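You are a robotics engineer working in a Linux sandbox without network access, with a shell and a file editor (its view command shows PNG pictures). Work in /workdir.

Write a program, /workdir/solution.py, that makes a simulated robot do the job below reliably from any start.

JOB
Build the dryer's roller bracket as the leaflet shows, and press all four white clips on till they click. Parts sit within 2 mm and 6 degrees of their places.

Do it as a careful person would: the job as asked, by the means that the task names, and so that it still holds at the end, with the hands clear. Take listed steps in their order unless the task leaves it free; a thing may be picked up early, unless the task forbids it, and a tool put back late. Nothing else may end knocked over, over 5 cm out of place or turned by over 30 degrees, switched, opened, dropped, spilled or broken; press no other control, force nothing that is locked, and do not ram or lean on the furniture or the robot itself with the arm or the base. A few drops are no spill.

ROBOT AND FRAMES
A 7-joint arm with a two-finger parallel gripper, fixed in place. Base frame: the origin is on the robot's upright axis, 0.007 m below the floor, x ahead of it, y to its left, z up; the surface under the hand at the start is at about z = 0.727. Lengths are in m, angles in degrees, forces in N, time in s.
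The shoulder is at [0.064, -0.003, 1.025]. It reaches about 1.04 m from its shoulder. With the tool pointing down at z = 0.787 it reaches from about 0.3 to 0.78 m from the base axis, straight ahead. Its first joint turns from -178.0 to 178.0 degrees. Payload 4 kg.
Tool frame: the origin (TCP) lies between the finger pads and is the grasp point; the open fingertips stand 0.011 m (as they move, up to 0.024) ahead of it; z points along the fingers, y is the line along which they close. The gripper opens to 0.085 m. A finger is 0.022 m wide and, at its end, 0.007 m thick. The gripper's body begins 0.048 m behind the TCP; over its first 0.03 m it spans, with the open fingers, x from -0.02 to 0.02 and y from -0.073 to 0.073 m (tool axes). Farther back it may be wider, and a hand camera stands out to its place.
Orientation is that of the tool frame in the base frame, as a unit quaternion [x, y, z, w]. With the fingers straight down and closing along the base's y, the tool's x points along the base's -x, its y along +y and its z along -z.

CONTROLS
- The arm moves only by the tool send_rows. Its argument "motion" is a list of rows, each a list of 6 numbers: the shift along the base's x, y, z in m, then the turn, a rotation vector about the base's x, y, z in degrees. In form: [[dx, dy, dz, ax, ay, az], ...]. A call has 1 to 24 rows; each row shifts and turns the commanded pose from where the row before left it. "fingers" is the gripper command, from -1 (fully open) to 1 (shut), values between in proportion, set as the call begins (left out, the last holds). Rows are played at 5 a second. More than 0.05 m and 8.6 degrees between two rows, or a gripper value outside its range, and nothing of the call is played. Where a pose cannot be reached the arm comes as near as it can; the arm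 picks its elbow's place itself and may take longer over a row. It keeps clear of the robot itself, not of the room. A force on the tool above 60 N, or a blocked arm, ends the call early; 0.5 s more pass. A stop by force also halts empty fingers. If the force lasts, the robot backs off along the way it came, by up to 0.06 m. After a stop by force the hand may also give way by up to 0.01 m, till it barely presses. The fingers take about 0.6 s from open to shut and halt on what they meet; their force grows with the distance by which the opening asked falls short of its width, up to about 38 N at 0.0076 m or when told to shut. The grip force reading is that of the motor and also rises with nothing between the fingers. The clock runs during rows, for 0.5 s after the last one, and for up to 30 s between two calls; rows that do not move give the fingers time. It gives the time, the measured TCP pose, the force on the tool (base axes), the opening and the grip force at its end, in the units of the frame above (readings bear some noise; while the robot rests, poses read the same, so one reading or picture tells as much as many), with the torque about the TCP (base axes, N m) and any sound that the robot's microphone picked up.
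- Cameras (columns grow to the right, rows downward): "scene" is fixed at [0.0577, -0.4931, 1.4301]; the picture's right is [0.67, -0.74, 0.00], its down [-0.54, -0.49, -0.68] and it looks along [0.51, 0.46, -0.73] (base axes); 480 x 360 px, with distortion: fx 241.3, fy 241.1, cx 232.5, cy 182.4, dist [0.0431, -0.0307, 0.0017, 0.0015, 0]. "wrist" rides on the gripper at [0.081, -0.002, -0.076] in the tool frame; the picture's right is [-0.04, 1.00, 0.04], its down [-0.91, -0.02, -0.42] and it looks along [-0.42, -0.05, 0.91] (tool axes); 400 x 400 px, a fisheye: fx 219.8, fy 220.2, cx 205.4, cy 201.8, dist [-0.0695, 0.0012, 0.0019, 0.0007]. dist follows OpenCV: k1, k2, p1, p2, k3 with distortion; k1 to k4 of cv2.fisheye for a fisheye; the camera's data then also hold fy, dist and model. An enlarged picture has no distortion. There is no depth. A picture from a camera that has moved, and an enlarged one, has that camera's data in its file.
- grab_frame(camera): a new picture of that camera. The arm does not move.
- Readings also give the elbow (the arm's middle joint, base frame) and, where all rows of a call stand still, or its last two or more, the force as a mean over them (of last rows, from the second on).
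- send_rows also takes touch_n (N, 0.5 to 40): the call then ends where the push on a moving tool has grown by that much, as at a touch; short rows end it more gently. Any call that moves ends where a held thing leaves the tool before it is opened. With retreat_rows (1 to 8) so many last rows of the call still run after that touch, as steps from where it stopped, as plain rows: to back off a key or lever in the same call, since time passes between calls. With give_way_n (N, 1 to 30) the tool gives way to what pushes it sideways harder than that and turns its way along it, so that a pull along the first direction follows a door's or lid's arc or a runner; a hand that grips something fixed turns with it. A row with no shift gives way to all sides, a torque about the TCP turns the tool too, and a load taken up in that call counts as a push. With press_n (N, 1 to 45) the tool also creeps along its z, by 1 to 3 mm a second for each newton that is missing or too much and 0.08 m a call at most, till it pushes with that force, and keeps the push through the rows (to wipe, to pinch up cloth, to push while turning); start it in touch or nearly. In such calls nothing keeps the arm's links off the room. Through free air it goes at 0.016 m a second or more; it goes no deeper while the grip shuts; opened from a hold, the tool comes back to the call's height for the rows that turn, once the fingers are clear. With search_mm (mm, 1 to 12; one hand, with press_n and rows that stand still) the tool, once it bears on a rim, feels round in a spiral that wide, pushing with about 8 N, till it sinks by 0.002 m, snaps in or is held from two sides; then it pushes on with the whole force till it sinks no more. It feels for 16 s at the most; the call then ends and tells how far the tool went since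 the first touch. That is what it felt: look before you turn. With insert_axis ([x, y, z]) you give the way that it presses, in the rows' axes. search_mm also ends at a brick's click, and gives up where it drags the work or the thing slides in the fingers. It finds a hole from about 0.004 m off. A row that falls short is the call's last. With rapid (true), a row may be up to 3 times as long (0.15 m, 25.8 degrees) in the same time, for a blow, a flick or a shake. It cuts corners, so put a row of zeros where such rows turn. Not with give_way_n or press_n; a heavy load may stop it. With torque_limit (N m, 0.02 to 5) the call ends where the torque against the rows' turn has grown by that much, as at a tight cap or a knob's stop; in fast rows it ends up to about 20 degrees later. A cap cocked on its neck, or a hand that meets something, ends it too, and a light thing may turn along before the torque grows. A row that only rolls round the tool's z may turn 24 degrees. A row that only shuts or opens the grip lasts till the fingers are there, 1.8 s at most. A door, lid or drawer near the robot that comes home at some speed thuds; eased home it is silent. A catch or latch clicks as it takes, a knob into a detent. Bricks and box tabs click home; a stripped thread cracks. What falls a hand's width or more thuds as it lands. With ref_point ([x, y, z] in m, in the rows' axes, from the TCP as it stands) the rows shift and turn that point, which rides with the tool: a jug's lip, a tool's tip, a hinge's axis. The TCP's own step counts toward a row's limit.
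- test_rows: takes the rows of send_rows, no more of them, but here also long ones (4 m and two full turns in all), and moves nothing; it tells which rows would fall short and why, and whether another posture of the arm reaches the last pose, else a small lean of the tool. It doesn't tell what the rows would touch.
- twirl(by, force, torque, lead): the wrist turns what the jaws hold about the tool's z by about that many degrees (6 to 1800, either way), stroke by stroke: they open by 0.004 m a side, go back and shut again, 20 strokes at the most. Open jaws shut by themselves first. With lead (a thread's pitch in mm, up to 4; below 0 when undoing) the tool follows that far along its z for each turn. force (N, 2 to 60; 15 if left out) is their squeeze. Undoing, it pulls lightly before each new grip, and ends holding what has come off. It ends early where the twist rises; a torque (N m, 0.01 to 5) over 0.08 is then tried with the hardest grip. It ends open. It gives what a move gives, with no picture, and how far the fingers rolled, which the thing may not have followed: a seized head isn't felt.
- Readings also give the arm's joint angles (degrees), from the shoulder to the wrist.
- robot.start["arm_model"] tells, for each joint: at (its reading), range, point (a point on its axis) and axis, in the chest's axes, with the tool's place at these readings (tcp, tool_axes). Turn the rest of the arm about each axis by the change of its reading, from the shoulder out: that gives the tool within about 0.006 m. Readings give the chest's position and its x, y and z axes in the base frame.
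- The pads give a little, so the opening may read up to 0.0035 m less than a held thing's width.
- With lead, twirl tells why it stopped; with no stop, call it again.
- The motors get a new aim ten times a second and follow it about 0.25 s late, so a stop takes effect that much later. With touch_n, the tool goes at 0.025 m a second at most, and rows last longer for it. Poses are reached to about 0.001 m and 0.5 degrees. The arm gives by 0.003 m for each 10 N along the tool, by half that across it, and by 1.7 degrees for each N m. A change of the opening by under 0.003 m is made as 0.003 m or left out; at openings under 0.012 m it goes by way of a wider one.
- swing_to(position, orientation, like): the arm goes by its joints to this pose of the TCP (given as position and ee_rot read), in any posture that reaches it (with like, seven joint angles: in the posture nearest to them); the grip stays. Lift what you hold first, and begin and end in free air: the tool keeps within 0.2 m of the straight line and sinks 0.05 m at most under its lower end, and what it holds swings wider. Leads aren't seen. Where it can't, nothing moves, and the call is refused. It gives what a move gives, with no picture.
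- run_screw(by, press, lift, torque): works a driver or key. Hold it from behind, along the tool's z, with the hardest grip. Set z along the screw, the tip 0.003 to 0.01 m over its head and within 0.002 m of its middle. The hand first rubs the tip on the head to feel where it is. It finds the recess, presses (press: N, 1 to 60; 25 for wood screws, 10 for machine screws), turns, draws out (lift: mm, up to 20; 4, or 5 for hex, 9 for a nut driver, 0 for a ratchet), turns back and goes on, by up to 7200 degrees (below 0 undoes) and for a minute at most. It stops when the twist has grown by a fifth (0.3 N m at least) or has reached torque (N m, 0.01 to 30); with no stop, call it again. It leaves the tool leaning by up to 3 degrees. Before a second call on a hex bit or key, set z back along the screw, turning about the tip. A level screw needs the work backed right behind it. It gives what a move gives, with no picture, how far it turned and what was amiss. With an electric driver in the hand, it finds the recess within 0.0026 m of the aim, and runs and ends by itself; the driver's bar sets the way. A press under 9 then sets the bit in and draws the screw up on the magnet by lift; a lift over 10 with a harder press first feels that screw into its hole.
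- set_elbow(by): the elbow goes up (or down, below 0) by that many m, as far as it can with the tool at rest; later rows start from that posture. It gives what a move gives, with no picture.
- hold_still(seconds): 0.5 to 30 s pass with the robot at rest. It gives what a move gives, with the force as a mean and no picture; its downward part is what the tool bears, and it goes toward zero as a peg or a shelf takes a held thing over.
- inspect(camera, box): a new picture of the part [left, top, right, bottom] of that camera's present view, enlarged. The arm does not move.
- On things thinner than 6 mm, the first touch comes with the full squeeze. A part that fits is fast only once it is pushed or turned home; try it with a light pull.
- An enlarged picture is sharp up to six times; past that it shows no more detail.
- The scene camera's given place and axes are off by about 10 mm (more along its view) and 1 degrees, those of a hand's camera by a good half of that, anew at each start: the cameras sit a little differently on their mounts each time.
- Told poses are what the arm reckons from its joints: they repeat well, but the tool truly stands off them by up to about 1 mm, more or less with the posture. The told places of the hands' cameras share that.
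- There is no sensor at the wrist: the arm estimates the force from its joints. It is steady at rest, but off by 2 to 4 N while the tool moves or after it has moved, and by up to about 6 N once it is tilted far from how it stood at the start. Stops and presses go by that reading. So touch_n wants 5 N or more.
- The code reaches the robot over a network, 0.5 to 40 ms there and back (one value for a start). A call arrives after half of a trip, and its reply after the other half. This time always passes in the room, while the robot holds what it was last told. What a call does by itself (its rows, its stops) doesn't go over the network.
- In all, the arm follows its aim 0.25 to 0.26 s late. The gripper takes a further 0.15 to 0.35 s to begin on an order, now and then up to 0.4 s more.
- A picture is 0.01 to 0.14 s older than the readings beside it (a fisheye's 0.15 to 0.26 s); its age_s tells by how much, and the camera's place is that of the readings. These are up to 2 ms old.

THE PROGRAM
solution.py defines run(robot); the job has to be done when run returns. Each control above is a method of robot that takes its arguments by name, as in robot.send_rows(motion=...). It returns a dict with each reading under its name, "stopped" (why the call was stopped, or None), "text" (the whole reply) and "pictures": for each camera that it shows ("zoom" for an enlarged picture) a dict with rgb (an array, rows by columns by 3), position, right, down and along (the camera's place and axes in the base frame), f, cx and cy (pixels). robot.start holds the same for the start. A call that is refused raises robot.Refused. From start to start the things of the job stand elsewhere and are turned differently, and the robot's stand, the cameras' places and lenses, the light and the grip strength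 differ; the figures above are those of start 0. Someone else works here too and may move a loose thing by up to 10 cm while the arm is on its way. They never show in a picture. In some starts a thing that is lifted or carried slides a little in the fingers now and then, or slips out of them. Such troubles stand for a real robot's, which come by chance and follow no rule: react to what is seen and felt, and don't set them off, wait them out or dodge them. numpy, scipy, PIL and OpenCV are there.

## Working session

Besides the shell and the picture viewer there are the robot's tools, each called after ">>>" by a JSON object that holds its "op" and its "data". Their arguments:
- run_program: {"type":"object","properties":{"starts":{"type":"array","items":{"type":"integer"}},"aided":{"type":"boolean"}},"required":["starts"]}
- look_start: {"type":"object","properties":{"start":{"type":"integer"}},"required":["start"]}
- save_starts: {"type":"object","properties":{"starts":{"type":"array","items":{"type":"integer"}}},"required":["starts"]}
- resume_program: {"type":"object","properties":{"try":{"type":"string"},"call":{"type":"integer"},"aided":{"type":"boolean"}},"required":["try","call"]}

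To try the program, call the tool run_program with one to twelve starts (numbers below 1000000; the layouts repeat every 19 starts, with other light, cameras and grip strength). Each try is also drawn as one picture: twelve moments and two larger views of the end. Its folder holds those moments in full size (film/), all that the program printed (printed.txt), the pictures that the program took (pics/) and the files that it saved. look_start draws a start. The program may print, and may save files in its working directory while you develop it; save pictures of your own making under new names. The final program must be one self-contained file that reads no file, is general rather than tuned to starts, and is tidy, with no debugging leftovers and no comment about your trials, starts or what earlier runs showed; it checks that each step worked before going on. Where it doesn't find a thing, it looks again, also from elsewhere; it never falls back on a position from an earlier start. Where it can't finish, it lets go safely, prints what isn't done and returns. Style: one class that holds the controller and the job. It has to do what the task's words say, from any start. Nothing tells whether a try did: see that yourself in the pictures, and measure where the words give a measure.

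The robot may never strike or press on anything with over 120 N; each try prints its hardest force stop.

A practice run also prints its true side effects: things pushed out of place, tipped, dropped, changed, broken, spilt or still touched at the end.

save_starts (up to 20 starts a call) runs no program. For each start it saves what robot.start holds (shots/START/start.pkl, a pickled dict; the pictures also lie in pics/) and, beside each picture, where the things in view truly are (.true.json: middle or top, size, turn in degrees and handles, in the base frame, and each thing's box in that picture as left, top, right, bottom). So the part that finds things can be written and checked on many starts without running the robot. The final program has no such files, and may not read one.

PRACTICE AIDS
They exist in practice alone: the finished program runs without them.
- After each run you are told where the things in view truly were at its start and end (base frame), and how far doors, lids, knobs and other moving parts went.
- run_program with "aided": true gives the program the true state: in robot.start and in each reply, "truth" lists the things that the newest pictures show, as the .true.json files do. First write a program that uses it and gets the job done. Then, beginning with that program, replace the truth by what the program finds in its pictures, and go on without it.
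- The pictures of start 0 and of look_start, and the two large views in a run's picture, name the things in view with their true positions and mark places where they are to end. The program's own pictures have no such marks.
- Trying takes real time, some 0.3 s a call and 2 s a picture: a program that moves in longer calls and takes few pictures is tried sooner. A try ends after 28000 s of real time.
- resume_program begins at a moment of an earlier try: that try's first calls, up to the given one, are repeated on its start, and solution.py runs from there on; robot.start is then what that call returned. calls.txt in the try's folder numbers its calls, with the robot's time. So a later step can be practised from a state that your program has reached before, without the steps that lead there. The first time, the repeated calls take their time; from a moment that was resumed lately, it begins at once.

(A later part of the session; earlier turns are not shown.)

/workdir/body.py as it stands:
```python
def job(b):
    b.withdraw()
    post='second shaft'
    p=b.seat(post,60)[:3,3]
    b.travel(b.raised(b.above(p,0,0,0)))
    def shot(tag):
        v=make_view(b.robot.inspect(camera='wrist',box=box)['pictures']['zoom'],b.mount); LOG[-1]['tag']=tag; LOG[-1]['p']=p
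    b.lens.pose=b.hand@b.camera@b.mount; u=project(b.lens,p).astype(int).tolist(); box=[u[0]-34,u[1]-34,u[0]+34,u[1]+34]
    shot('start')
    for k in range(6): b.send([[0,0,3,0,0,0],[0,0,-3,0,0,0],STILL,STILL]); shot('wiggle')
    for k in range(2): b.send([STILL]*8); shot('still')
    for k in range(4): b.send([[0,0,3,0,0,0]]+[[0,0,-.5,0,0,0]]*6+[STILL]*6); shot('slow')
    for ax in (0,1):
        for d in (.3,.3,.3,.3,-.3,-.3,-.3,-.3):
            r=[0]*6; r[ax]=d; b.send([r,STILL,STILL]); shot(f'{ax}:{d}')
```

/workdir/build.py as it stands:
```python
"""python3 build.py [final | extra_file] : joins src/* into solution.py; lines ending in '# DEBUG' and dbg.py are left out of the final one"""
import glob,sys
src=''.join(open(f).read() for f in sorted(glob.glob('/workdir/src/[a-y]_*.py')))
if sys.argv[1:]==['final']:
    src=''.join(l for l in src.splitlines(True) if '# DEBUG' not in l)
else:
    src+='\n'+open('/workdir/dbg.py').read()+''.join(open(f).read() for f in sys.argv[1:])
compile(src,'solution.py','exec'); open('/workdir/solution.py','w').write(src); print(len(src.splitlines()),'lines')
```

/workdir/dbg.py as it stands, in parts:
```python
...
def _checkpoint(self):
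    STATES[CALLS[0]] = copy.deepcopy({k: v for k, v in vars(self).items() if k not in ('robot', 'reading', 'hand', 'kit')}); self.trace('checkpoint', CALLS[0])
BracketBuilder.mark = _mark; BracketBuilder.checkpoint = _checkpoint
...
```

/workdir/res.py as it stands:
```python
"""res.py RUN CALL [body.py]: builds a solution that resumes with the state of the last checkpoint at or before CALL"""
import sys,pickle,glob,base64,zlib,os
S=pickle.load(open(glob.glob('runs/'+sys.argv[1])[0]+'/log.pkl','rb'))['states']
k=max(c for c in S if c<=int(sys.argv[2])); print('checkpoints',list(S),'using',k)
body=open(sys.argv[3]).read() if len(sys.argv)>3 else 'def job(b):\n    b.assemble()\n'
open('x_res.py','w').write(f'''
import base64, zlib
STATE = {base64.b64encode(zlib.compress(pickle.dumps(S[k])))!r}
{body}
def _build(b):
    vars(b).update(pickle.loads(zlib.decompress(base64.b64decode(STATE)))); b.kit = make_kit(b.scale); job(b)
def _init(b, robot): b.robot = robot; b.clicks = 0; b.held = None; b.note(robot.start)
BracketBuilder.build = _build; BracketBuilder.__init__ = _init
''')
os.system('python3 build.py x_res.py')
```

>>> {"op": "run_program", "data": {"starts": [1,2,3,4,6,7,9,10,11,13], "aided": true}}

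```text
start 1: the program crashed; ended at 813 s after 525 calls; force stops 0; side effects: none; picture: runs/015_start1/film.png
truly, at the start (base frame, m): dryer roller bracket middle [0.689, 0.116, 0.763], turned -77.0 degrees; bronze bushing middle [0.468, 0.211, 0.724], turned 75.0 degrees; red fiber washer middle [0.511, 0.274, 0.74], turned 115.0 degrees; black drum roller middle [0.427, 0.379, 0.728], turned 46.0 degrees; red fiber washer middle [0.504, 0.336, 0.74], turned 116.0 degrees; bronze bushing middle [0.588, 0.121, 0.735], turned 101.0 degrees; red fiber washer middle [0.558, -0.129, 0.74], turned -92.0 degrees; black drum roller middle [0.623, -0.263, 0.74], turned -174.0 degrees; red fiber washer middle [0.566, -0.192, 0.74], turned 101.0 degrees; bronze bushing middle [0.569, 0.23, 0.735], turned -29.0 degrees; idler arm middle [0.56, 0.059, 0.755], turned 103.0 degrees; red fiber washer middle [0.519, 0.207, 0.74], turned 88.0 degrees; yellow idler pulley middle [0.704, -0.18, 0.739], turned -123.0 degrees; white retaining clip middle [0.57, 0.342, 0.74], turned -75.0 degrees; white retaining clip middle [0.631, -0.18, 0.74], turned -67.0 degrees; white retaining clip middle [0.493, 0.399, 0.74], turned -73.0 degrees
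truly, at the end (base frame, m): dryer roller bracket middle [0.69, 0.116, 0.763], turned -77.0 degrees; red fiber washer middle [0.717, 0.002, 0.786], turned 84.0 degrees; black drum roller middle [0.662, 0.231, 0.774], turned 44.0 degrees; red fiber washer middle [0.662, 0.23, 0.786], turned 100.0 degrees; black drum roller middle [0.717, 0.002, 0.774], turned -130.0 degrees; idler arm middle [0.679, 0.112, 0.779], turned -77.0 degrees; yellow idler pulley middle [0.683, 0.096, 0.777], turned -94.0 degrees; white retaining clip middle [0.67, 0.163, 0.769], turned -77.0 degrees; white retaining clip middle [0.666, 0.232, 0.791], turned -77.0 degrees; white retaining clip middle [0.72, 0.003, 0.791], turned -75.0 degrees; white retaining clip middle [0.686, 0.096, 0.79], turned -75.0 degrees; dryer parts board middle [0.645, 0.085, 0.731], turned -83.0 degrees; white guest towel middle [1.061, 0.221, 0.885], its own corners [[1.036, 0.328, 0.77], [1.065, 0.112, 0.77], [1.087, 0.114, 0.796], [1.057, 0.33, 0.796]], 11% lying open
built 813
Traceback (most recent call last):
  File "solution.py", line 1382, in run
    finally: dump(mount=b.mount, mat=b.mat, scale=b.scale, bracket=b.bracket, truth=robot.start.get('truth'), states=STATES)
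             ~~~~^^^^^^^^^^^^^^^^^^^^^^^^^^^^^^^^^^^^^^^^^^^^^^^^^^^^^^^^^^^^^^^^^^^^^^^^^^^^^^^^^^^^^^^^^^^^^^^^^^^^^^^^^^^
  File "solution.py", line 1365, in dump
    def dump(**k): pickle.dump(dict(log=LOG, **k), open('log.pkl', 'wb'))
                   ~~~~~~~~~~~^^^^^^^^^^^^^^^^^^^^^^^^^^^^^^^^^^^^^^^^^^^
_pickle.PicklingError: Can't pickle <class '<run_path>.Step'>: import of module '<run_path>' failed

start 2: the program crashed; ended at 936 s after 597 calls; force stops 0; side effects: none; picture: runs/015_start2/film.png
truly, at the start (base frame, m): dryer roller bracket middle [0.66, 0.132, 0.759], turned -107.0 degrees; bronze bushing middle [0.444, 0.285, 0.72], turned -172.0 degrees; red fiber washer middle [0.529, 0.321, 0.736], turned -95.0 degrees; black drum roller middle [0.438, 0.503, 0.725], turned 29.0 degrees; red fiber washer middle [0.528, 0.384, 0.736], turned 114.0 degrees; bronze bushing middle [0.419, 0.144, 0.72], turned -104.0 degrees; red fiber washer middle [0.537, -0.074, 0.736], turned -85.0 degrees; black drum roller middle [0.587, -0.221, 0.736], turned 106.0 degrees; red fiber washer middle [0.537, -0.135, 0.736], turned 105.0 degrees; bronze bushing middle [0.513, 0.241, 0.731], turned -104.0 degrees; idler arm middle [0.543, 0.121, 0.75], turned 85.0 degrees; red fiber washer middle [0.531, 0.257, 0.736], turned 68.0 degrees; yellow idler pulley middle [0.452, -0.012, 0.724], turned 166.0 degrees; white retaining clip middle [0.593, 0.382, 0.736], turned -87.0 degrees; white retaining clip middle [0.603, -0.13, 0.736], turned -62.0 degrees; white retaining clip middle [0.523, 0.447, 0.736], turned -67.0 degrees
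truly, at the end (base frame, m): dryer roller bracket middle [0.661, 0.132, 0.759], turned -107.0 degrees; black drum roller middle [0.694, 0.242, 0.769], turned -3.0 degrees; red fiber washer middle [0.695, 0.243, 0.781], turned 99.0 degrees; red fiber washer middle [0.627, 0.022, 0.781], turned -73.0 degrees; black drum roller middle [0.627, 0.023, 0.769], turned 164.0 degrees; idler arm middle [0.649, 0.132, 0.774], turned -107.0 degrees; yellow idler pulley middle [0.644, 0.117, 0.772], turned 178.0 degrees; white retaining clip middle [0.667, 0.185, 0.764], turned -39.0 degrees; white retaining clip middle [0.626, 0.026, 0.786], turned 13.0 degrees; white retaining clip middle [0.648, 0.116, 0.785], turned -105.0 degrees; white retaining clip middle [0.694, 0.246, 0.786], turned 13.0 degrees; dryer parts board middle [0.642, 0.126, 0.727], turned -89.0 degrees
built 936
Traceback (most recent call last):
  File "solution.py", line 1382, in run
    finally: dump(mount=b.mount, mat=b.mat, scale=b.scale, bracket=b.bracket, truth=robot.start.get('truth'), states=STATES)
             ~~~~^^^^^^^^^^^^^^^^^^^^^^^^^^^^^^^^^^^^^^^^^^^^^^^^^^^^^^^^^^^^^^^^^^^^^^^^^^^^^^^^^^^^^^^^^^^^^^^^^^^^^^^^^^^
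  File "solution.py", line 1365, in dump
    def dump(**k): pickle.dump(dict(log=LOG, **k), open('log.pkl', 'wb'))
                   ~~~~~~~~~~~^^^^^^^^^^^^^^^^^^^^^^^^^^^^^^^^^^^^^^^^^^^
_pickle.PicklingError: Can't pickle <class '<run_path>.Step'>: import of module '<run_path>' failed

start 3: the program crashed; ended at 854 s after 545 calls; force stops 0; side effects: none; picture: runs/015_start3/film.png
truly, at the start (base frame, m): dryer roller bracket middle [0.676, 0.222, 0.765], turned -96.0 degrees; bronze bushing middle [0.386, 0.39, 0.724], turned -74.0 degrees; red fiber washer middle [0.478, 0.432, 0.741], turned -99.0 degrees; black drum roller middle [0.384, 0.565, 0.729], turned 4.0 degrees; red fiber washer middle [0.473, 0.497, 0.741], turned -76.0 degrees; bronze bushing middle [0.479, -0.006, 0.73], turned -75.0 degrees; red fiber washer middle [0.521, 0.013, 0.741], turned 71.0 degrees; black drum roller middle [0.617, -0.109, 0.741], turned -36.0 degrees; red fiber washer middle [0.527, -0.05, 0.741], turned 66.0 degrees; bronze bushing middle [0.516, 0.646, 0.724], turned 46.0 degrees; idler arm middle [0.525, 0.228, 0.756], turned -84.0 degrees; red fiber washer middle [0.486, 0.361, 0.741], turned -61.0 degrees; yellow idler pulley middle [0.437, 0.254, 0.728], turned 16.0 degrees; white retaining clip middle [0.542, 0.5, 0.741], turned -95.0 degrees; white retaining clip middle [0.597, -0.04, 0.741], turned -77.0 degrees; white retaining clip middle [0.463, 0.562, 0.741], turned -80.0 degrees
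truly, at the end (base frame, m): dryer roller bracket middle [0.677, 0.222, 0.765], turned -96.0 degrees; black drum roller middle [0.69, 0.343, 0.777], turned -17.0 degrees; red fiber washer middle [0.663, 0.101, 0.789], turned -112.0 degrees; red fiber washer middle [0.69, 0.343, 0.789], turned 97.0 degrees; black drum roller middle [0.663, 0.101, 0.777], turned -12.0 degrees; idler arm middle [0.664, 0.22, 0.781], turned -97.0 degrees; yellow idler pulley middle [0.662, 0.203, 0.78], turned 29.0 degrees; white retaining clip middle [0.674, 0.275, 0.771], turned -96.0 degrees; white retaining clip middle [0.694, 0.343, 0.794], turned -96.0 degrees; white retaining clip middle [0.667, 0.1, 0.794], turned -97.0 degrees; white retaining clip middle [0.666, 0.203, 0.794], turned -96.0 degrees; dryer parts board middle [0.615, 0.235, 0.732], turned -84.0 degrees; white guest towel middle [1.032, 0.363, 0.882], its own corners [[1.01, 0.473, 0.767], [1.026, 0.256, 0.765], [1.055, 0.254, 0.795], [1.032, 0.47, 0.793]], 11% lying open
built 854
Traceback (most recent call last):
  File "solution.py", line 1382, in run
    finally: dump(mount=b.mount, mat=b.mat, scale=b.scale, bracket=b.bracket, truth=robot.start.get('truth'), states=STATES)
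             ~~~~^^^^^^^^^^^^^^^^^^^^^^^^^^^^^^^^^^^^^^^^^^^^^^^^^^^^^^^^^^^^^^^^^^^^^^^^^^^^^^^^^^^^^^^^^^^^^^^^^^^^^^^^^^^
  File "solution.py", line 1365, in dump
    def dump(**k): pickle.dump(dict(log=LOG, **k), open('log.pkl', 'wb'))
                   ~~~~~~~~~~~^^^^^^^^^^^^^^^^^^^^^^^^^^^^^^^^^^^^^^^^^^^
_pickle.PicklingError: Can't pickle <class '<run_path>.Step'>: import of module '<run_path>' failed

start 4: the program crashed; ended at 836 s after 529 calls; force stops 0; side effects: none; picture: runs/015_start4/film.png
truly, at the start (base frame, m): dryer roller bracket middle [0.69, 0.02, 0.76], turned -106.0 degrees; bronze bushing middle [0.37, 0.253, 0.72], turned 36.0 degrees; red fiber washer middle [0.555, 0.246, 0.737], turned 104.0 degrees; black drum roller middle [0.483, 0.181, 0.725], turned 41.0 degrees; red fiber washer middle [0.557, 0.309, 0.737], turned -104.0 degrees; bronze bushing middle [0.484, 0.032, 0.72], turned 13.0 degrees; red fiber washer middle [0.542, -0.166, 0.737], turned -62.0 degrees; black drum roller middle [0.593, -0.293, 0.737], turned -129.0 degrees; red fiber washer middle [0.539, -0.23, 0.737], turned 85.0 degrees; bronze bushing middle [0.433, 0.364, 0.72], turned 23.0 degrees; idler arm middle [0.561, 0.051, 0.752], turned -90.0 degrees; red fiber washer middle [0.553, 0.176, 0.737], turned -94.0 degrees; yellow idler pulley middle [0.462, -0.159, 0.724], turned 79.0 degrees; white retaining clip middle [0.623, 0.304, 0.737], turned -74.0 degrees; white retaining clip middle [0.607, -0.23, 0.737], turned -105.0 degrees; white retaining clip middle [0.555, 0.374, 0.737], turned -104.0 degrees
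truly, at the end (base frame, m): dryer roller bracket middle [0.691, 0.02, 0.76], turned -106.0 degrees; red fiber washer middle [0.658, -0.095, 0.783], turned 60.0 degrees; black drum roller middle [0.723, 0.135, 0.771], turned 40.0 degrees; red fiber washer middle [0.723, 0.135, 0.783], turned -120.0 degrees; black drum roller middle [0.658, -0.094, 0.771], turned -118.0 degrees; idler arm middle [0.678, 0.02, 0.776], turned -106.0 degrees; yellow idler pulley middle [0.673, 0.004, 0.774], turned 93.0 degrees; white retaining clip middle [0.727, 0.134, 0.789], turned -106.0 degrees; white retaining clip middle [0.677, 0.003, 0.788], turned -105.0 degrees; white retaining clip middle [0.697, 0.072, 0.766], turned -106.0 degrees; white retaining clip middle [0.662, -0.096, 0.789], turned -106.0 degrees; dryer parts board middle [0.661, 0.036, 0.728], turned -92.0 degrees
built 836
Traceback (most recent call last):
  File "solution.py", line 1382, in run
    finally: dump(mount=b.mount, mat=b.mat, scale=b.scale, bracket=b.bracket, truth=robot.start.get('truth'), states=STATES)
             ~~~~^^^^^^^^^^^^^^^^^^^^^^^^^^^^^^^^^^^^^^^^^^^^^^^^^^^^^^^^^^^^^^^^^^^^^^^^^^^^^^^^^^^^^^^^^^^^^^^^^^^^^^^^^^^
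  File "solution.py", line 1365, in dump
    def dump(**k): pickle.dump(dict(log=LOG, **k), open('log.pkl', 'wb'))
                   ~~~~~~~~~~~^^^^^^^^^^^^^^^^^^^^^^^^^^^^^^^^^^^^^^^^^^^
_pickle.PicklingError: Can't pickle <class '<run_path>.Step'>: import of module '<run_path>' failed

start 6: the program crashed; ended at 855 s after 539 calls; force stops 0; side effects: none; picture: runs/015_start6/film.png
truly, at the start (base frame, m): dryer roller bracket middle [0.721, 0.011, 0.759], turned -104.0 degrees; bronze bushing middle [0.454, 0.225, 0.718], turned -8.0 degrees; red fiber washer middle [0.544, 0.234, 0.736], turned 72.0 degrees; black drum roller middle [0.617, 0.384, 0.735], turned -101.0 degrees; red fiber washer middle [0.541, 0.298, 0.736], turned 89.0 degrees; bronze bushing middle [0.474, 0.012, 0.718], turned 4.0 degrees; red fiber washer middle [0.565, -0.185, 0.736], turned 100.0 degrees; black drum roller middle [0.617, -0.34, 0.735], turned -98.0 degrees; red fiber washer middle [0.568, -0.249, 0.736], turned -79.0 degrees; bronze bushing middle [0.623, 0.158, 0.73], turned 176.0 degrees; idler arm middle [0.568, 0.038, 0.75], turned 96.0 degrees; red fiber washer middle [0.548, 0.163, 0.736], turned -79.0 degrees; yellow idler pulley middle [0.533, -0.082, 0.734], turned -30.0 degrees; white retaining clip middle [0.61, 0.298, 0.735], turned -69.0 degrees; white retaining clip middle [0.636, -0.243, 0.735], turned -84.0 degrees; white retaining clip middle [0.535, 0.364, 0.735], turned -87.0 degrees
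truly, at the end (base frame, m): dryer roller bracket middle [0.722, 0.011, 0.759], turned -104.0 degrees; black drum roller middle [0.75, 0.13, 0.771], turned -114.0 degrees; red fiber washer middle [0.75, 0.13, 0.783], turned 75.0 degrees; black drum roller middle [0.693, -0.107, 0.771], turned -48.0 degrees; red fiber washer middle [0.693, -0.107, 0.783], turned -60.0 degrees; idler arm middle [0.71, 0.011, 0.775], turned -104.0 degrees; yellow idler pulley middle [0.705, -0.006, 0.774], turned -13.0 degrees; white retaining clip middle [0.697, -0.107, 0.788], turned -103.0 degrees; white retaining clip middle [0.754, 0.129, 0.788], turned -104.0 degrees; white retaining clip middle [0.726, 0.064, 0.765], turned -103.0 degrees; white retaining clip middle [0.709, -0.006, 0.787], turned -103.0 degrees; dryer parts board middle [0.669, 0.03, 0.726], turned -87.0 degrees; leaflet middle [0.93, -0.278, 0.845], turned -87.0 degrees; white guest towel middle [1.094, 0.113, 0.841], its own corners [[1.077, 0.164, 0.706], [1.112, -0.025, 0.799], [1.112, 0.026, 0.739], [1.094, 0.243, 0.751]], 17% lying open
built 855
Traceback (most recent call last):
  File "solution.py", line 1382, in run
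    finally: dump(mount=b.mount, mat=b.mat, scale=b.scale, bracket=b.bracket, truth=robot.start.get('truth'), states=STATES)
             ~~~~^^^^^^^^^^^^^^^^^^^^^^^^^^^^^^^^^^^^^^^^^^^^^^^^^^^^^^^^^^^^^^^^^^^^^^^^^^^^^^^^^^^^^^^^^^^^^^^^^^^^^^^^^^^
  File "solution.py", line 1365, in dump
    def dump(**k): pickle.dump(dict(log=LOG, **k), open('log.pkl', 'wb'))
                   ~~~~~~~~~~~^^^^^^^^^^^^^^^^^^^^^^^^^^^^^^^^^^^^^^^^^^^
_pickle.PicklingError: Can't pickle <class '<run_path>.Step'>: import of module '<run_path>' failed

start 7: the program crashed; ended at 899 s after 580 calls; force stops 0; side effects: none; picture: runs/015_start7/film.png
truly, at the start (base frame, m): dryer roller bracket middle [0.756, 0.134, 0.771], turned -74.0 degrees; bronze bushing middle [0.503, 0.36, 0.732], turned 156.0 degrees; red fiber washer middle [0.607, 0.326, 0.749], turned 77.0 degrees; black drum roller middle [0.686, 0.447, 0.748], turned 174.0 degrees; red fiber washer middle [0.605, 0.389, 0.749], turned 107.0 degrees; bronze bushing middle [0.694, -0.035, 0.744], turned -160.0 degrees; red fiber washer middle [0.624, -0.072, 0.749], turned -85.0 degrees; black drum roller middle [0.708, -0.245, 0.748], turned -93.0 degrees; red fiber washer middle [0.625, -0.133, 0.749], turned -86.0 degrees; bronze bushing middle [0.655, 0.545, 0.732], turned 96.0 degrees; idler arm middle [0.626, 0.128, 0.763], turned 110.0 degrees; red fiber washer middle [0.61, 0.259, 0.749], turned 75.0 degrees; yellow idler pulley middle [0.751, -0.123, 0.747], turned -159.0 degrees; white retaining clip middle [0.67, 0.387, 0.748], turned -88.0 degrees; white retaining clip middle [0.692, -0.128, 0.748], turned -86.0 degrees; white retaining clip middle [0.598, 0.451, 0.748], turned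 -73.0 degrees
truly, at the end (base frame, m): dryer roller bracket middle [0.757, 0.134, 0.771], turned -74.0 degrees; red fiber washer middle [0.789, 0.023, 0.794], turned 46.0 degrees; black drum roller middle [0.725, 0.245, 0.782], turned 161.0 degrees; red fiber washer middle [0.726, 0.245, 0.794], turned -53.0 degrees; black drum roller middle [0.789, 0.023, 0.782], turned -2.0 degrees; idler arm middle [0.746, 0.128, 0.786], turned -74.0 degrees; yellow idler pulley middle [0.751, 0.113, 0.785], turned -128.0 degrees; white retaining clip middle [0.728, 0.246, 0.798], turned -74.0 degrees; white retaining clip middle [0.793, 0.024, 0.798], turned -74.0 degrees; white retaining clip middle [0.736, 0.179, 0.776], turned -74.0 degrees; white retaining clip middle [0.754, 0.114, 0.798], turned -74.0 degrees; dryer parts board middle [0.725, 0.131, 0.74], turned -88.0 degrees
built 899
Traceback (most recent call last):
  File "solution.py", line 1382, in run
    finally: dump(mount=b.mount, mat=b.mat, scale=b.scale, bracket=b.bracket, truth=robot.start.get('truth'), states=STATES)
             ~~~~^^^^^^^^^^^^^^^^^^^^^^^^^^^^^^^^^^^^^^^^^^^^^^^^^^^^^^^^^^^^^^^^^^^^^^^^^^^^^^^^^^^^^^^^^^^^^^^^^^^^^^^^^^^
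  File "solution.py", line 1365, in dump
    def dump(**k): pickle.dump(dict(log=LOG, **k), open('log.pkl', 'wb'))
                   ~~~~~~~~~~~^^^^^^^^^^^^^^^^^^^^^^^^^^^^^^^^^^^^^^^^^^^
_pickle.PicklingError: Can't pickle <class '<run_path>.Step'>: import of module '<run_path>' failed

start 9: the program crashed; ended at 821 s after 536 calls; force stops 0; side effects: none; picture: runs/015_start9/film.png
truly, at the start (base frame, m): dryer roller bracket middle [0.472, -0.517, 0.764], turned -123.0 degrees; bronze bushing middle [0.519, -0.152, 0.726], turned -141.0 degrees; red fiber washer middle [0.528, -0.275, 0.742], turned 32.0 degrees; black drum roller middle [0.582, -0.086, 0.731], turned 151.0 degrees; red fiber washer middle [0.572, -0.234, 0.742], turned -115.0 degrees; bronze bushing middle [0.248, -0.362, 0.726], turned 131.0 degrees; red fiber washer middle [0.244, -0.545, 0.742], turned -168.0 degrees; black drum roller middle [0.185, -0.668, 0.742], turned -69.0 degrees; red fiber washer middle [0.199, -0.586, 0.742], turned -133.0 degrees; bronze bushing middle [0.699, -0.136, 0.726], turned 29.0 degrees; idler arm middle [0.403, -0.425, 0.756], turned -137.0 degrees; red fiber washer middle [0.481, -0.32, 0.742], turned 62.0 degrees; yellow idler pulley middle [0.3, -0.478, 0.741], turned -169.0 degrees; white retaining clip middle [0.613, -0.282, 0.742], turned -144.0 degrees; white retaining clip middle [0.246, -0.628, 0.742], turned -118.0 degrees; white retaining clip middle [0.615, -0.188, 0.742], turned -128.0 degrees
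truly, at the end (base frame, m): dryer roller bracket middle [0.472, -0.517, 0.764], turned -123.0 degrees; red fiber washer middle [0.41, -0.612, 0.786], turned -1.0 degrees; black drum roller middle [0.41, -0.612, 0.775], turned 103.0 degrees; red fiber washer middle [0.534, -0.422, 0.786], turned -132.0 degrees; black drum roller middle [0.534, -0.422, 0.775], turned -28.0 degrees; idler arm middle [0.461, -0.514, 0.779], turned -123.0 degrees; yellow idler pulley middle [0.452, -0.527, 0.778], turned -156.0 degrees; white retaining clip middle [0.413, -0.614, 0.791], turned -123.0 degrees; white retaining clip middle [0.537, -0.424, 0.791], turned -123.0 degrees; white retaining clip middle [0.492, -0.472, 0.77], turned -123.0 degrees; white retaining clip middle [0.455, -0.529, 0.791], turned -123.0 degrees; dryer parts board middle [0.459, -0.488, 0.734], turned -137.0 degrees; leaflet middle [0.42, -0.895, 0.853], turned -136.0 degrees; white guest towel middle [0.818, -0.737, 0.844], its own corners [[0.889, -0.652, 0.73], [0.723, -0.792, 0.733], [0.746, -0.826, 0.755], [0.905, -0.677, 0.751]], 11% lying open
built 821
Traceback (most recent call last):
  File "solution.py", line 1382, in run
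    finally: dump(mount=b.mount, mat=b.mat, scale=b.scale, bracket=b.bracket, truth=robot.start.get('truth'), states=STATES)
             ~~~~^^^^^^^^^^^^^^^^^^^^^^^^^^^^^^^^^^^^^^^^^^^^^^^^^^^^^^^^^^^^^^^^^^^^^^^^^^^^^^^^^^^^^^^^^^^^^^^^^^^^^^^^^^^
  File "solution.py", line 1365, in dump
    def dump(**k): pickle.dump(dict(log=LOG, **k), open('log.pkl', 'wb'))
                   ~~~~~~~~~~~^^^^^^^^^^^^^^^^^^^^^^^^^^^^^^^^^^^^^^^^^^^
_pickle.PicklingError: Can't pickle <class '<run_path>.Step'>: import of module '<run_path>' failed

start 10: the program crashed; ended at 848 s after 536 calls; force stops 0; side effects: none; picture: runs/015_start10/film.png
truly, at the start (base frame, m): dryer roller bracket middle [0.709, 0.06, 0.771], turned -98.0 degrees; bronze bushing middle [0.485, 0.183, 0.731], turned 146.0 degrees; red fiber washer middle [0.557, 0.233, 0.748], turned 61.0 degrees; black drum roller middle [0.611, 0.392, 0.748], turned -169.0 degrees; red fiber washer middle [0.557, 0.296, 0.748], turned 72.0 degrees; bronze bushing middle [0.576, -0.096, 0.743], turned 146.0 degrees; red fiber washer middle [0.566, -0.171, 0.748], turned 93.0 degrees; black drum roller middle [0.487, -0.251, 0.736], turned 152.0 degrees; red fiber washer middle [0.566, -0.235, 0.748], turned -97.0 degrees; bronze bushing middle [0.628, 0.161, 0.743], turned -77.0 degrees; idler arm middle [0.569, 0.008, 0.762], turned 88.0 degrees; red fiber washer middle [0.559, 0.166, 0.748], turned -96.0 degrees; yellow idler pulley middle [0.473, -0.094, 0.735], turned -61.0 degrees; white retaining clip middle [0.623, 0.293, 0.748], turned -114.0 degrees; white retaining clip middle [0.632, -0.23, 0.748], turned -73.0 degrees; white retaining clip middle [0.552, 0.359, 0.748],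 turned -111.0 degrees
truly, at the end (base frame, m): dryer roller bracket middle [0.71, 0.061, 0.771], turned -98.0 degrees; black drum roller middle [0.726, 0.177, 0.782], turned -177.0 degrees; red fiber washer middle [0.694, -0.056, 0.794], turned 34.0 degrees; red fiber washer middle [0.726, 0.177, 0.794], turned 130.0 degrees; black drum roller middle [0.694, -0.056, 0.782], turned 174.0 degrees; idler arm middle [0.698, 0.059, 0.786], turned -98.0 degrees; yellow idler pulley middle [0.696, 0.042, 0.785], turned -39.0 degrees; white retaining clip middle [0.699, 0.042, 0.798], turned -98.0 degrees; white retaining clip middle [0.725, 0.18, 0.799], turned 23.0 degrees; white retaining clip middle [0.709, 0.111, 0.776], turned -98.0 degrees; white retaining clip middle [0.697, -0.056, 0.799], turned -98.0 degrees; dryer parts board middle [0.672, 0.033, 0.739], turned -89.0 degrees
built 848
Traceback (most recent call last):
  File "solution.py", line 1382, in run
    finally: dump(mount=b.mount, mat=b.mat, scale=b.scale, bracket=b.bracket, truth=robot.start.get('truth'), states=STATES)
             ~~~~^^^^^^^^^^^^^^^^^^^^^^^^^^^^^^^^^^^^^^^^^^^^^^^^^^^^^^^^^^^^^^^^^^^^^^^^^^^^^^^^^^^^^^^^^^^^^^^^^^^^^^^^^^^
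  File "solution.py", line 1365, in dump
    def dump(**k): pickle.dump(dict(log=LOG, **k), open('log.pkl', 'wb'))
                   ~~~~~~~~~~~^^^^^^^^^^^^^^^^^^^^^^^^^^^^^^^^^^^^^^^^^^^
_pickle.PicklingError: Can't pickle <class '<run_path>.Step'>: import of module '<run_path>' failed

start 11: the program crashed; ended at 989 s after 611 calls; force stops 0; side effects: none; picture: runs/015_start11/film.png
truly, at the start (base frame, m): dryer roller bracket middle [0.699, 0.091, 0.767], turned 111.0 degrees; bronze bushing middle [0.571, 0.341, 0.739], turned -140.0 degrees; red fiber washer middle [0.517, 0.32, 0.744], turned 98.0 degrees; black drum roller middle [0.519, 0.531, 0.738], turned 66.0 degrees; red fiber washer middle [0.511, 0.383, 0.744], turned 110.0 degrees; bronze bushing middle [0.409, 0.125, 0.728], turned -56.0 degrees; red fiber washer middle [0.563, -0.086, 0.744], turned 96.0 degrees; black drum roller middle [0.506, -0.199, 0.732], turned -113.0 degrees; red fiber washer middle [0.57, -0.148, 0.744], turned 95.0 degrees; bronze bushing middle [0.555, 0.282, 0.739], turned -122.0 degrees; idler arm middle [0.564, 0.121, 0.759], turned -84.0 degrees; yellow idler pulley middle [0.469, 0.041, 0.731], turned 88.0 degrees; white retaining clip middle [0.577, 0.385, 0.744], turned -92.0 degrees; white retaining clip middle [0.636, -0.138, 0.744], turned -83.0 degrees; white retaining clip middle [0.501, 0.445, 0.744], turned -73.0 degrees; white retaining clip middle [0.574, -0.213, 0.744], turned -74.0 degrees
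truly, at the end (base frame, m): dryer roller bracket middle [0.7, 0.091, 0.767], turned 111.0 degrees; black drum roller middle [0.657, 0.202, 0.778], turned 28.0 degrees; red fiber washer middle [0.656, 0.202, 0.79], turned 85.0 degrees; black drum roller middle [0.742, -0.019, 0.778], turned -107.0 degrees; idler arm middle [0.709, 0.098, 0.783], turned 111.0 degrees; red fiber washer middle [0.742, -0.019, 0.79], turned -100.0 degrees; yellow idler pulley middle [0.703, 0.113, 0.781], turned 21.0 degrees; white retaining clip middle [0.659, 0.199, 0.795], turned -128.0 degrees; white retaining clip middle [0.745, -0.021, 0.795], turned -129.0 degrees; white retaining clip middle [0.731, 0.046, 0.773], turned -129.0 degrees; white retaining clip middle [0.703, 0.117, 0.795], turned -9.0 degrees; dryer parts board middle [0.651, 0.129, 0.735], turned -84.0 degrees; white guest towel middle [1.071, 0.239, 0.853], its own corners [[1.033, 0.277, 0.717], [1.106, 0.097, 0.807], [1.096, 0.159, 0.749], [1.06, 0.374, 0.768]], 15% lying open; leaflet middle [0.953, -0.176, 0.854], turned -83.0 degrees
built 989
Traceback (most recent call last):
  File "solution.py", line 1382, in run
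    finally: dump(mount=b.mount, mat=b.mat, scale=b.scale, bracket=b.bracket, truth=robot.start.get('truth'), states=STATES)
             ~~~~^^^^^^^^^^^^^^^^^^^^^^^^^^^^^^^^^^^^^^^^^^^^^^^^^^^^^^^^^^^^^^^^^^^^^^^^^^^^^^^^^^^^^^^^^^^^^^^^^^^^^^^^^^^
  File "solution.py", line 1365, in dump
    def dump(**k): pickle.dump(dict(log=LOG, **k), open('log.pkl', 'wb'))
                   ~~~~~~~~~~~^^^^^^^^^^^^^^^^^^^^^^^^^^^^^^^^^^^^^^^^^^^
_pickle.PicklingError: Can't pickle <class '<run_path>.Step'>: import of module '<run_path>' failed

start 13: the program crashed; ended at 850 s after 545 calls; force stops 0; side effects: none; picture: runs/015_start13/film.png
truly, at the start (base frame, m): dryer roller bracket middle [0.758, 0.189, 0.773], turned 114.0 degrees; bronze bushing middle [0.487, 0.381, 0.734], turned -148.0 degrees; red fiber washer middle [0.549, 0.302, 0.75], turned -72.0 degrees; black drum roller middle [0.473, 0.233, 0.739], turned 157.0 degrees; red fiber washer middle [0.544, 0.363, 0.75], turned 77.0 degrees; bronze bushing middle [0.541, 0.107, 0.745], turned 59.0 degrees; red fiber washer middle [0.579, -0.094, 0.75], turned -90.0 degrees; black drum roller middle [0.638, -0.238, 0.75], turned -26.0 degrees; red fiber washer middle [0.584, -0.155, 0.75], turned 114.0 degrees; bronze bushing middle [0.566, 0.514, 0.734], turned -30.0 degrees; idler arm middle [0.588, 0.133, 0.764], turned 86.0 degrees; red fiber washer middle [0.553, 0.235, 0.75], turned 92.0 degrees; yellow idler pulley middle [0.497, -0.055, 0.738], turned 94.0 degrees; white retaining clip middle [0.608, 0.366, 0.75], turned -79.0 degrees; white retaining clip middle [0.649, -0.147, 0.75], turned -86.0 degrees; white retaining clip middle [0.535, 0.425, 0.75], turned -92.0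 degrees
truly, at the end (base frame, m): dryer roller bracket middle [0.759, 0.189, 0.773], turned 114.0 degrees; red fiber washer middle [0.711, 0.295, 0.795], turned -79.0 degrees; black drum roller middle [0.712, 0.295, 0.783], turned 156.0 degrees; red fiber washer middle [0.806, 0.084, 0.795], turned 55.0 degrees; black drum roller middle [0.806, 0.084, 0.783], turned 43.0 degrees; idler arm middle [0.768, 0.197, 0.788], turned 115.0 degrees; yellow idler pulley middle [0.761, 0.211, 0.786], turned 119.0 degrees; white retaining clip middle [0.809, 0.082, 0.8], turned -128.0 degrees; white retaining clip middle [0.761, 0.215, 0.799], turned -5.0 degrees; white retaining clip middle [0.714, 0.292, 0.8], turned -126.0 degrees; white retaining clip middle [0.79, 0.152, 0.778], turned -8.0 degrees; dryer parts board middle [0.673, 0.113, 0.741], turned -86.0 degrees; white guest towel middle [1.09, 0.212, 0.855], its own corners [[1.058, 0.262, 0.728], [1.102, 0.081, 0.824], [1.116, 0.121, 0.748], [1.092, 0.338, 0.757]], 16% lying open
built 850
Traceback (most recent call last):
  File "solution.py", line 1382, in run
    finally: dump(mount=b.mount, mat=b.mat, scale=b.scale, bracket=b.bracket, truth=robot.start.get('truth'), states=STATES)
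             ~~~~^^^^^^^^^^^^^^^^^^^^^^^^^^^^^^^^^^^^^^^^^^^^^^^^^^^^^^^^^^^^^^^^^^^^^^^^^^^^^^^^^^^^^^^^^^^^^^^^^^^^^^^^^^^
  File "solution.py", line 1365, in dump
    def dump(**k): pickle.dump(dict(log=LOG, **k), open('log.pkl', 'wb'))
                   ~~~~~~~~~~~^^^^^^^^^^^^^^^^^^^^^^^^^^^^^^^^^^^^^^^^^^^
_pickle.PicklingError: Can't pickle <class '<run_path>.Step'>: import of module '<run_path>' failed
```

```bash
cd /workdir && sed -i "s/if k not in ('robot', 'reading', 'hand', 'kit')}); self.trace/if k not in ('robot', 'reading', 'hand', 'kit', 'done')} | dict(done=len(self.done))); self.trace/" dbg.py && sed -i 's/b.kit = make_kit(b.scale); job(b)/b.kit = make_kit(b.scale); b.done = STEPS[:b.done]; job(b)/' res.py && python3 summ.py '015_*' 14 s; ls runs/015_start2 runs/015_start2/pics | head -14
```

```text
## 015_start1 snaps [24, 26, 24, 28] 
  297/p92 held pulley 0.47 [-0.27 0.01 0.01] [0. 0. 0.] 
  297/p92 SLID pulley 0.69 [-0.29 -0.1 0.42] [0.1 0.6 -0. ]
## 015_start10 snaps [25, 26, 27, 25] 
  249/p78 SLID roller 0.83 [0.14 -0.35 0.74] [-0.2 0.7 -0. ] 
  276/p85 SLID roller 0.84 [0.41 -0.11 0.55] [0.2 0.7 -0. ] 
  329/p99 feel 1.0 [0.52 0.5 1.21] [-1.1, -0.7, 3.1] 
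  471/p131 lowered False [0.01 -0.19 0.35] [1.1, 0.6, 0.9] 
  MV 471 lower<put_on<mount_p stopped in row 3: the force on the tool changed by as much
## 015_start11 snaps [32, 25, 24, 32] 
  311/p94 seated pulley 0.08 [-0.52 0.31 2.64] miss 0.40 
  313/p95 HUNG pulley 0.48 [7.1 20.1 32.95] [92. -43.8 -82.5] 
  313/p95  pulley stud AGAIN 
  318/p97 hover pulley 0.13 [0.2 1.58 4.83] miss 0.24 
  322/p99 seated pulley 0.11 [-0.21 -0.75 3.11] miss 0.02 
  325/p100 HUNG pulley 0.55 [7.95 -7.06 6.08] [87.2 -40.7 -85.3] 
  325/p100  pulley stud AGAIN 
  327/p101 examine pulley NONE 
  333/p104 seated pulley 0.12 [0.01 -0.29 2.69] miss 0.12 
  335/p105 examine pulley NONE 
  335/p105 HUNG pulley NONE 
  337/p106  pulley stud AGAIN 
  MV 141 travel<post_views<me out of reach, approached as far as the arm can: row 4 (row 
  MV 142 travel<post_views<me out of reach, approached as far as the arm can: row 1 (row
## 015_start13 snaps [31, 26, 25, 26] 
  238/p76 hover roller 0.03 [0.3 0.09 1.9 ] miss 0.30 
  238/p76  roller first shaft AGAIN 
  265/p84 examine roller NONE 
  267/p85  roller second shaft AGAIN 
  282/p90 held roller 0.49 [0.15 0.19 0. ] [0. 0. 0.] 
  282/p90 SLID roller 0.86 [0.47 0.15 1.05] [-0.3 0.7 0. ] 
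  337/p104 feel 1.0 [-0.57 0.53 1.25] [-2.2, -0.9, 0.9]
## 015_start2 snaps [26, 32, 36, 35] 
  78/p29 hover bushing 0.02 [0.01 0.2 1.17] miss 0.44 
  78/p29  bushing second shaft AGAIN 
  80/p30 examine bushing NONE 
  82/p31  bushing second shaft AGAIN 
  158/p53 feel 1.0 [0.77 0.43 3.23] [0.9, 1.2, 6.2] 
  159/p53 feel 2.0 [-0.13 -0.57 2.43] [1.8, 1.5, 5.7] 
  174/p59 feel 1.0 [0.08 -0.37 1.26] [1.3, -0.4, 1.6] 
  491/p143 seated clip 0.17 [0.11 -0.12 1.4 ] miss 0.22 
  493/p144 examine clip NONE 
  493/p144 HUNG clip NONE 
  495/p145  clip pivot AGAIN 
  499/p147 plan 39.17 gap 8 lean 20.0 slack 51.47 
  504/p147  clip pivot AGAIN 
  524/p152 feel 2.0 [-1.15 0.62 0.53] [-0.7, 4.3, 3.2]
## 015_start3 snaps [32, 31, 29, 29] 
  202/p65 held washer 0.39 [-1.19 -0.31 0.01] [0. 0. 0.] 
  202/p65 SLID washer 0.81 [-0.85 -0.3 2.2 ] [0.7 -0. 0. ] 
  278/p86 SLID roller 0.89 [0.16 -0.01 0.64] [0. 0.2 -0. ]
## 015_start4 snaps [23, 21, 23, 25] 
  300/p92 SLID pulley 0.76 [-0.31 0.16 0.62] [0.3 0.7 -0. ]
## 015_start6 snaps [27, 28, 25, 21] 
  49/p21 hover bushing 0.04 [-0.21 -0.55 -0.6 ] miss 0.30 
  49/p21  bushing first shaft AGAIN 
  76/p29 examine bushing NONE 
  78/p30  bushing second shaft AGAIN 
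  234/p75 held washer 0.16 [0.28 0.26 -0. ] [0. 0. 0.] 
  234/p75 SLID washer 0.79 [-1.73 -0.05 3.82] [0.9 -0.3 0. ] 
  259/p82 SLID roller 0.87 [-0.23 0.11 0.69] [0.1 0.7 -0. ] 
  514/p144 held clip 0.67 [-1.19 0.01 0.01] [-0. -0. 0.1] 
  514/p144 SLID clip 0.69 [-0.76 -0.01 0.65] [0.1 0.5 0.1] 
  MV 143 travel<post_views<me out of reach, approached as far as the arm can: row 7 (row 
  MV 144 travel<post_views<me out of reach, approached as far as the arm can: row 1 (row 
  MV 145 travel<post_views<me out of reach, approached as far as the arm can: row 1 (row 
  MV 162 travel<post_views<se out of reach, approached as far as the arm can: row 7 (row 
  MV 163 travel<post_views<se out of reach, approached as far as the arm can: row 1 (row
## 015_start7 snaps [33, 19, 30, 21] 
  69/p26 seated bushing 0.08 [1.1 -0.15 4.78] miss 0.26 
  71/p27 examine bushing NONE 
  71/p27 HUNG bushing NONE 
  73/p28  bushing first shaft AGAIN 
  77/p30 plan 77.96 gap 5 lean 20.0 slack 23.26 
  80/p30  bushing first shaft AGAIN 
  84/p32 plan 87.06 gap 5 lean 20.0 slack 23.37 
  87/p32  bushing first shaft AGAIN 
  91/p34 plan 83.18 gap 5 lean 20.0 slack 23.31 
  127/p44 held bushing 0.79 [-1.04 0.13 0.01] [0. 0. 0.] 
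  131/p44 lowered False [-0.57 0.07 33.2 ] [-1.1, 1.3, -2.1] 
  190/p61 feel 1.0 [0. -0.47 1.24] [-0.3, 1.8, -1.7] 
  321/p98 SLID roller 0.91 [0.05 -0.05 0.86] [-0. 0.5 -0. ] 
  556/p153 lowered True [0.09 0.17 1.84] [0.4, 0.9, 0.2]
## 015_start9 snaps [25, 25, 31, 27] 
  421/p123 lowered True [0.3 -0.2 1.87] [1.3, 1.3, 4.1] 
  MV 425 travel<post_views<se out of reach, approached as far as the arm can: row 1 (row
free arm 11 score 0.39/0.79 -0.14±0.62 0.28±0.54 -0.33±0.56 -0.05±0.17
free bushing 30 score 0.77/0.88 -0.21±0.44 -0.06±0.25 -0.24±0.62 0.03±0.56
free clip 40 score 0.63/0.69 -0.43±1.00 0.01±0.29 -0.38±1.09 -0.14±0.56
free pulley 10 score 0.66/0.76 0.97±0.85 0.18±0.43 1.03±0.41 0.24±0.54
free roller 20 score 0.83/0.89 0.05±0.37 -0.01±0.23 0.30±0.42 -0.04±0.14
free washer 50 score 0.70/0.80 -0.68±0.52 -0.01±0.22 -0.46±0.95 0.06±0.85
held arm 11 score 0.59/0.67 -0.04±0.36 0.09±0.30 -0.00±0.01 -0.09±0.33
held bushing 30 score 0.75/0.88 -0.07±0.37 -0.06±0.26 0.00±0.01 0.00±0.00
held clip 40 score 0.53/0.68 -0.04±0.39 0.00±0.27 0.00±0.01 0.00±0.00
held pulley 10 score 0.47/0.60 -0.02±0.30 0.12±0.21 0.00±0.00 0.00±0.00
held roller 20 score 0.49/0.79 0.02±0.32 0.01±0.21 0.01±0.01 0.00±0.00
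held washer 50 score 0.16/0.76 -0.15±0.36 -0.01±0.21 -0.00±0.01 0.00±0.00
hover arm 10 score 0.67/0.78 -0.08±0.12 -0.35±0.18 -0.34±0.80 0.36±0.20
hover bushing 35 score 0.02/0.92 -0.01±0.10 -0.02±0.14 -0.56±0.65 0.15±0.10
hover clip 42 score 0.64/0.76 -0.00±0.02 -0.02±0.10 -0.34±0.72 0.15±0.12
hover pulley 12 score 0.13/0.77 0.07±0.13 0.09±0.50 -0.59±1.76 0.14±0.14
hover roller 21 score 0.03/0.85 -0.00±0.32 -0.02±0.27 -0.17±0.62 0.13±0.11
hover washer 50 score 0.79/0.91 0.00±0.01 0.01±0.13 -0.31±0.56 0.20±0.15
post first 51 score 0.66/0.84 0.09±0.50 0.02±0.50 -0.34±0.46 0.17±0.13
post pivot 32 score 0.76/0.88 0.13±0.32 -0.05±0.25 0.61±0.38 0.20±0.16
post second 50 score 0.64/0.84 -0.09±0.51 0.01±0.32 -0.04±0.31 0.21±0.11
post stop 11 score 0.68/0.79 -0.14±0.16 0.10±0.17 -0.54±0.29 0.19±0.11
post stud 31 score 0.80/0.89 -0.03±0.51 -0.13±0.51 0.33±0.52 0.19±0.12
seated arm 20 score 0.62/0.82 0.01±0.53 0.02±0.43 0.09±0.58 0.13±0.09
seated bushing 31 score 0.08/0.93 -0.07±0.45 0.08±0.33 0.24±0.95 0.17±0.12
seated clip 81 score 0.17/0.77 0.08±0.31 0.05±0.23 0.79±0.72 0.17±0.12
seated pulley 13 score 0.08/0.60 -0.13±0.48 -0.24±0.30 0.74±1.18 0.14±0.11
seated roller 20 score 0.74/0.85 -0.12±0.32 0.01±0.38 0.38±0.28 0.20±0.12
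seated washer 50 score 0.74/0.86 0.03±0.37 -0.01±0.33 0.46±0.44 0.14±0.10
runs/015_start2:
calls.txt
film
film.png
log.pkl
log.txt
moves.txt
pics
printed.txt
solution.py

runs/015_start2/pics:
000_scene.json
000_scene.png
```

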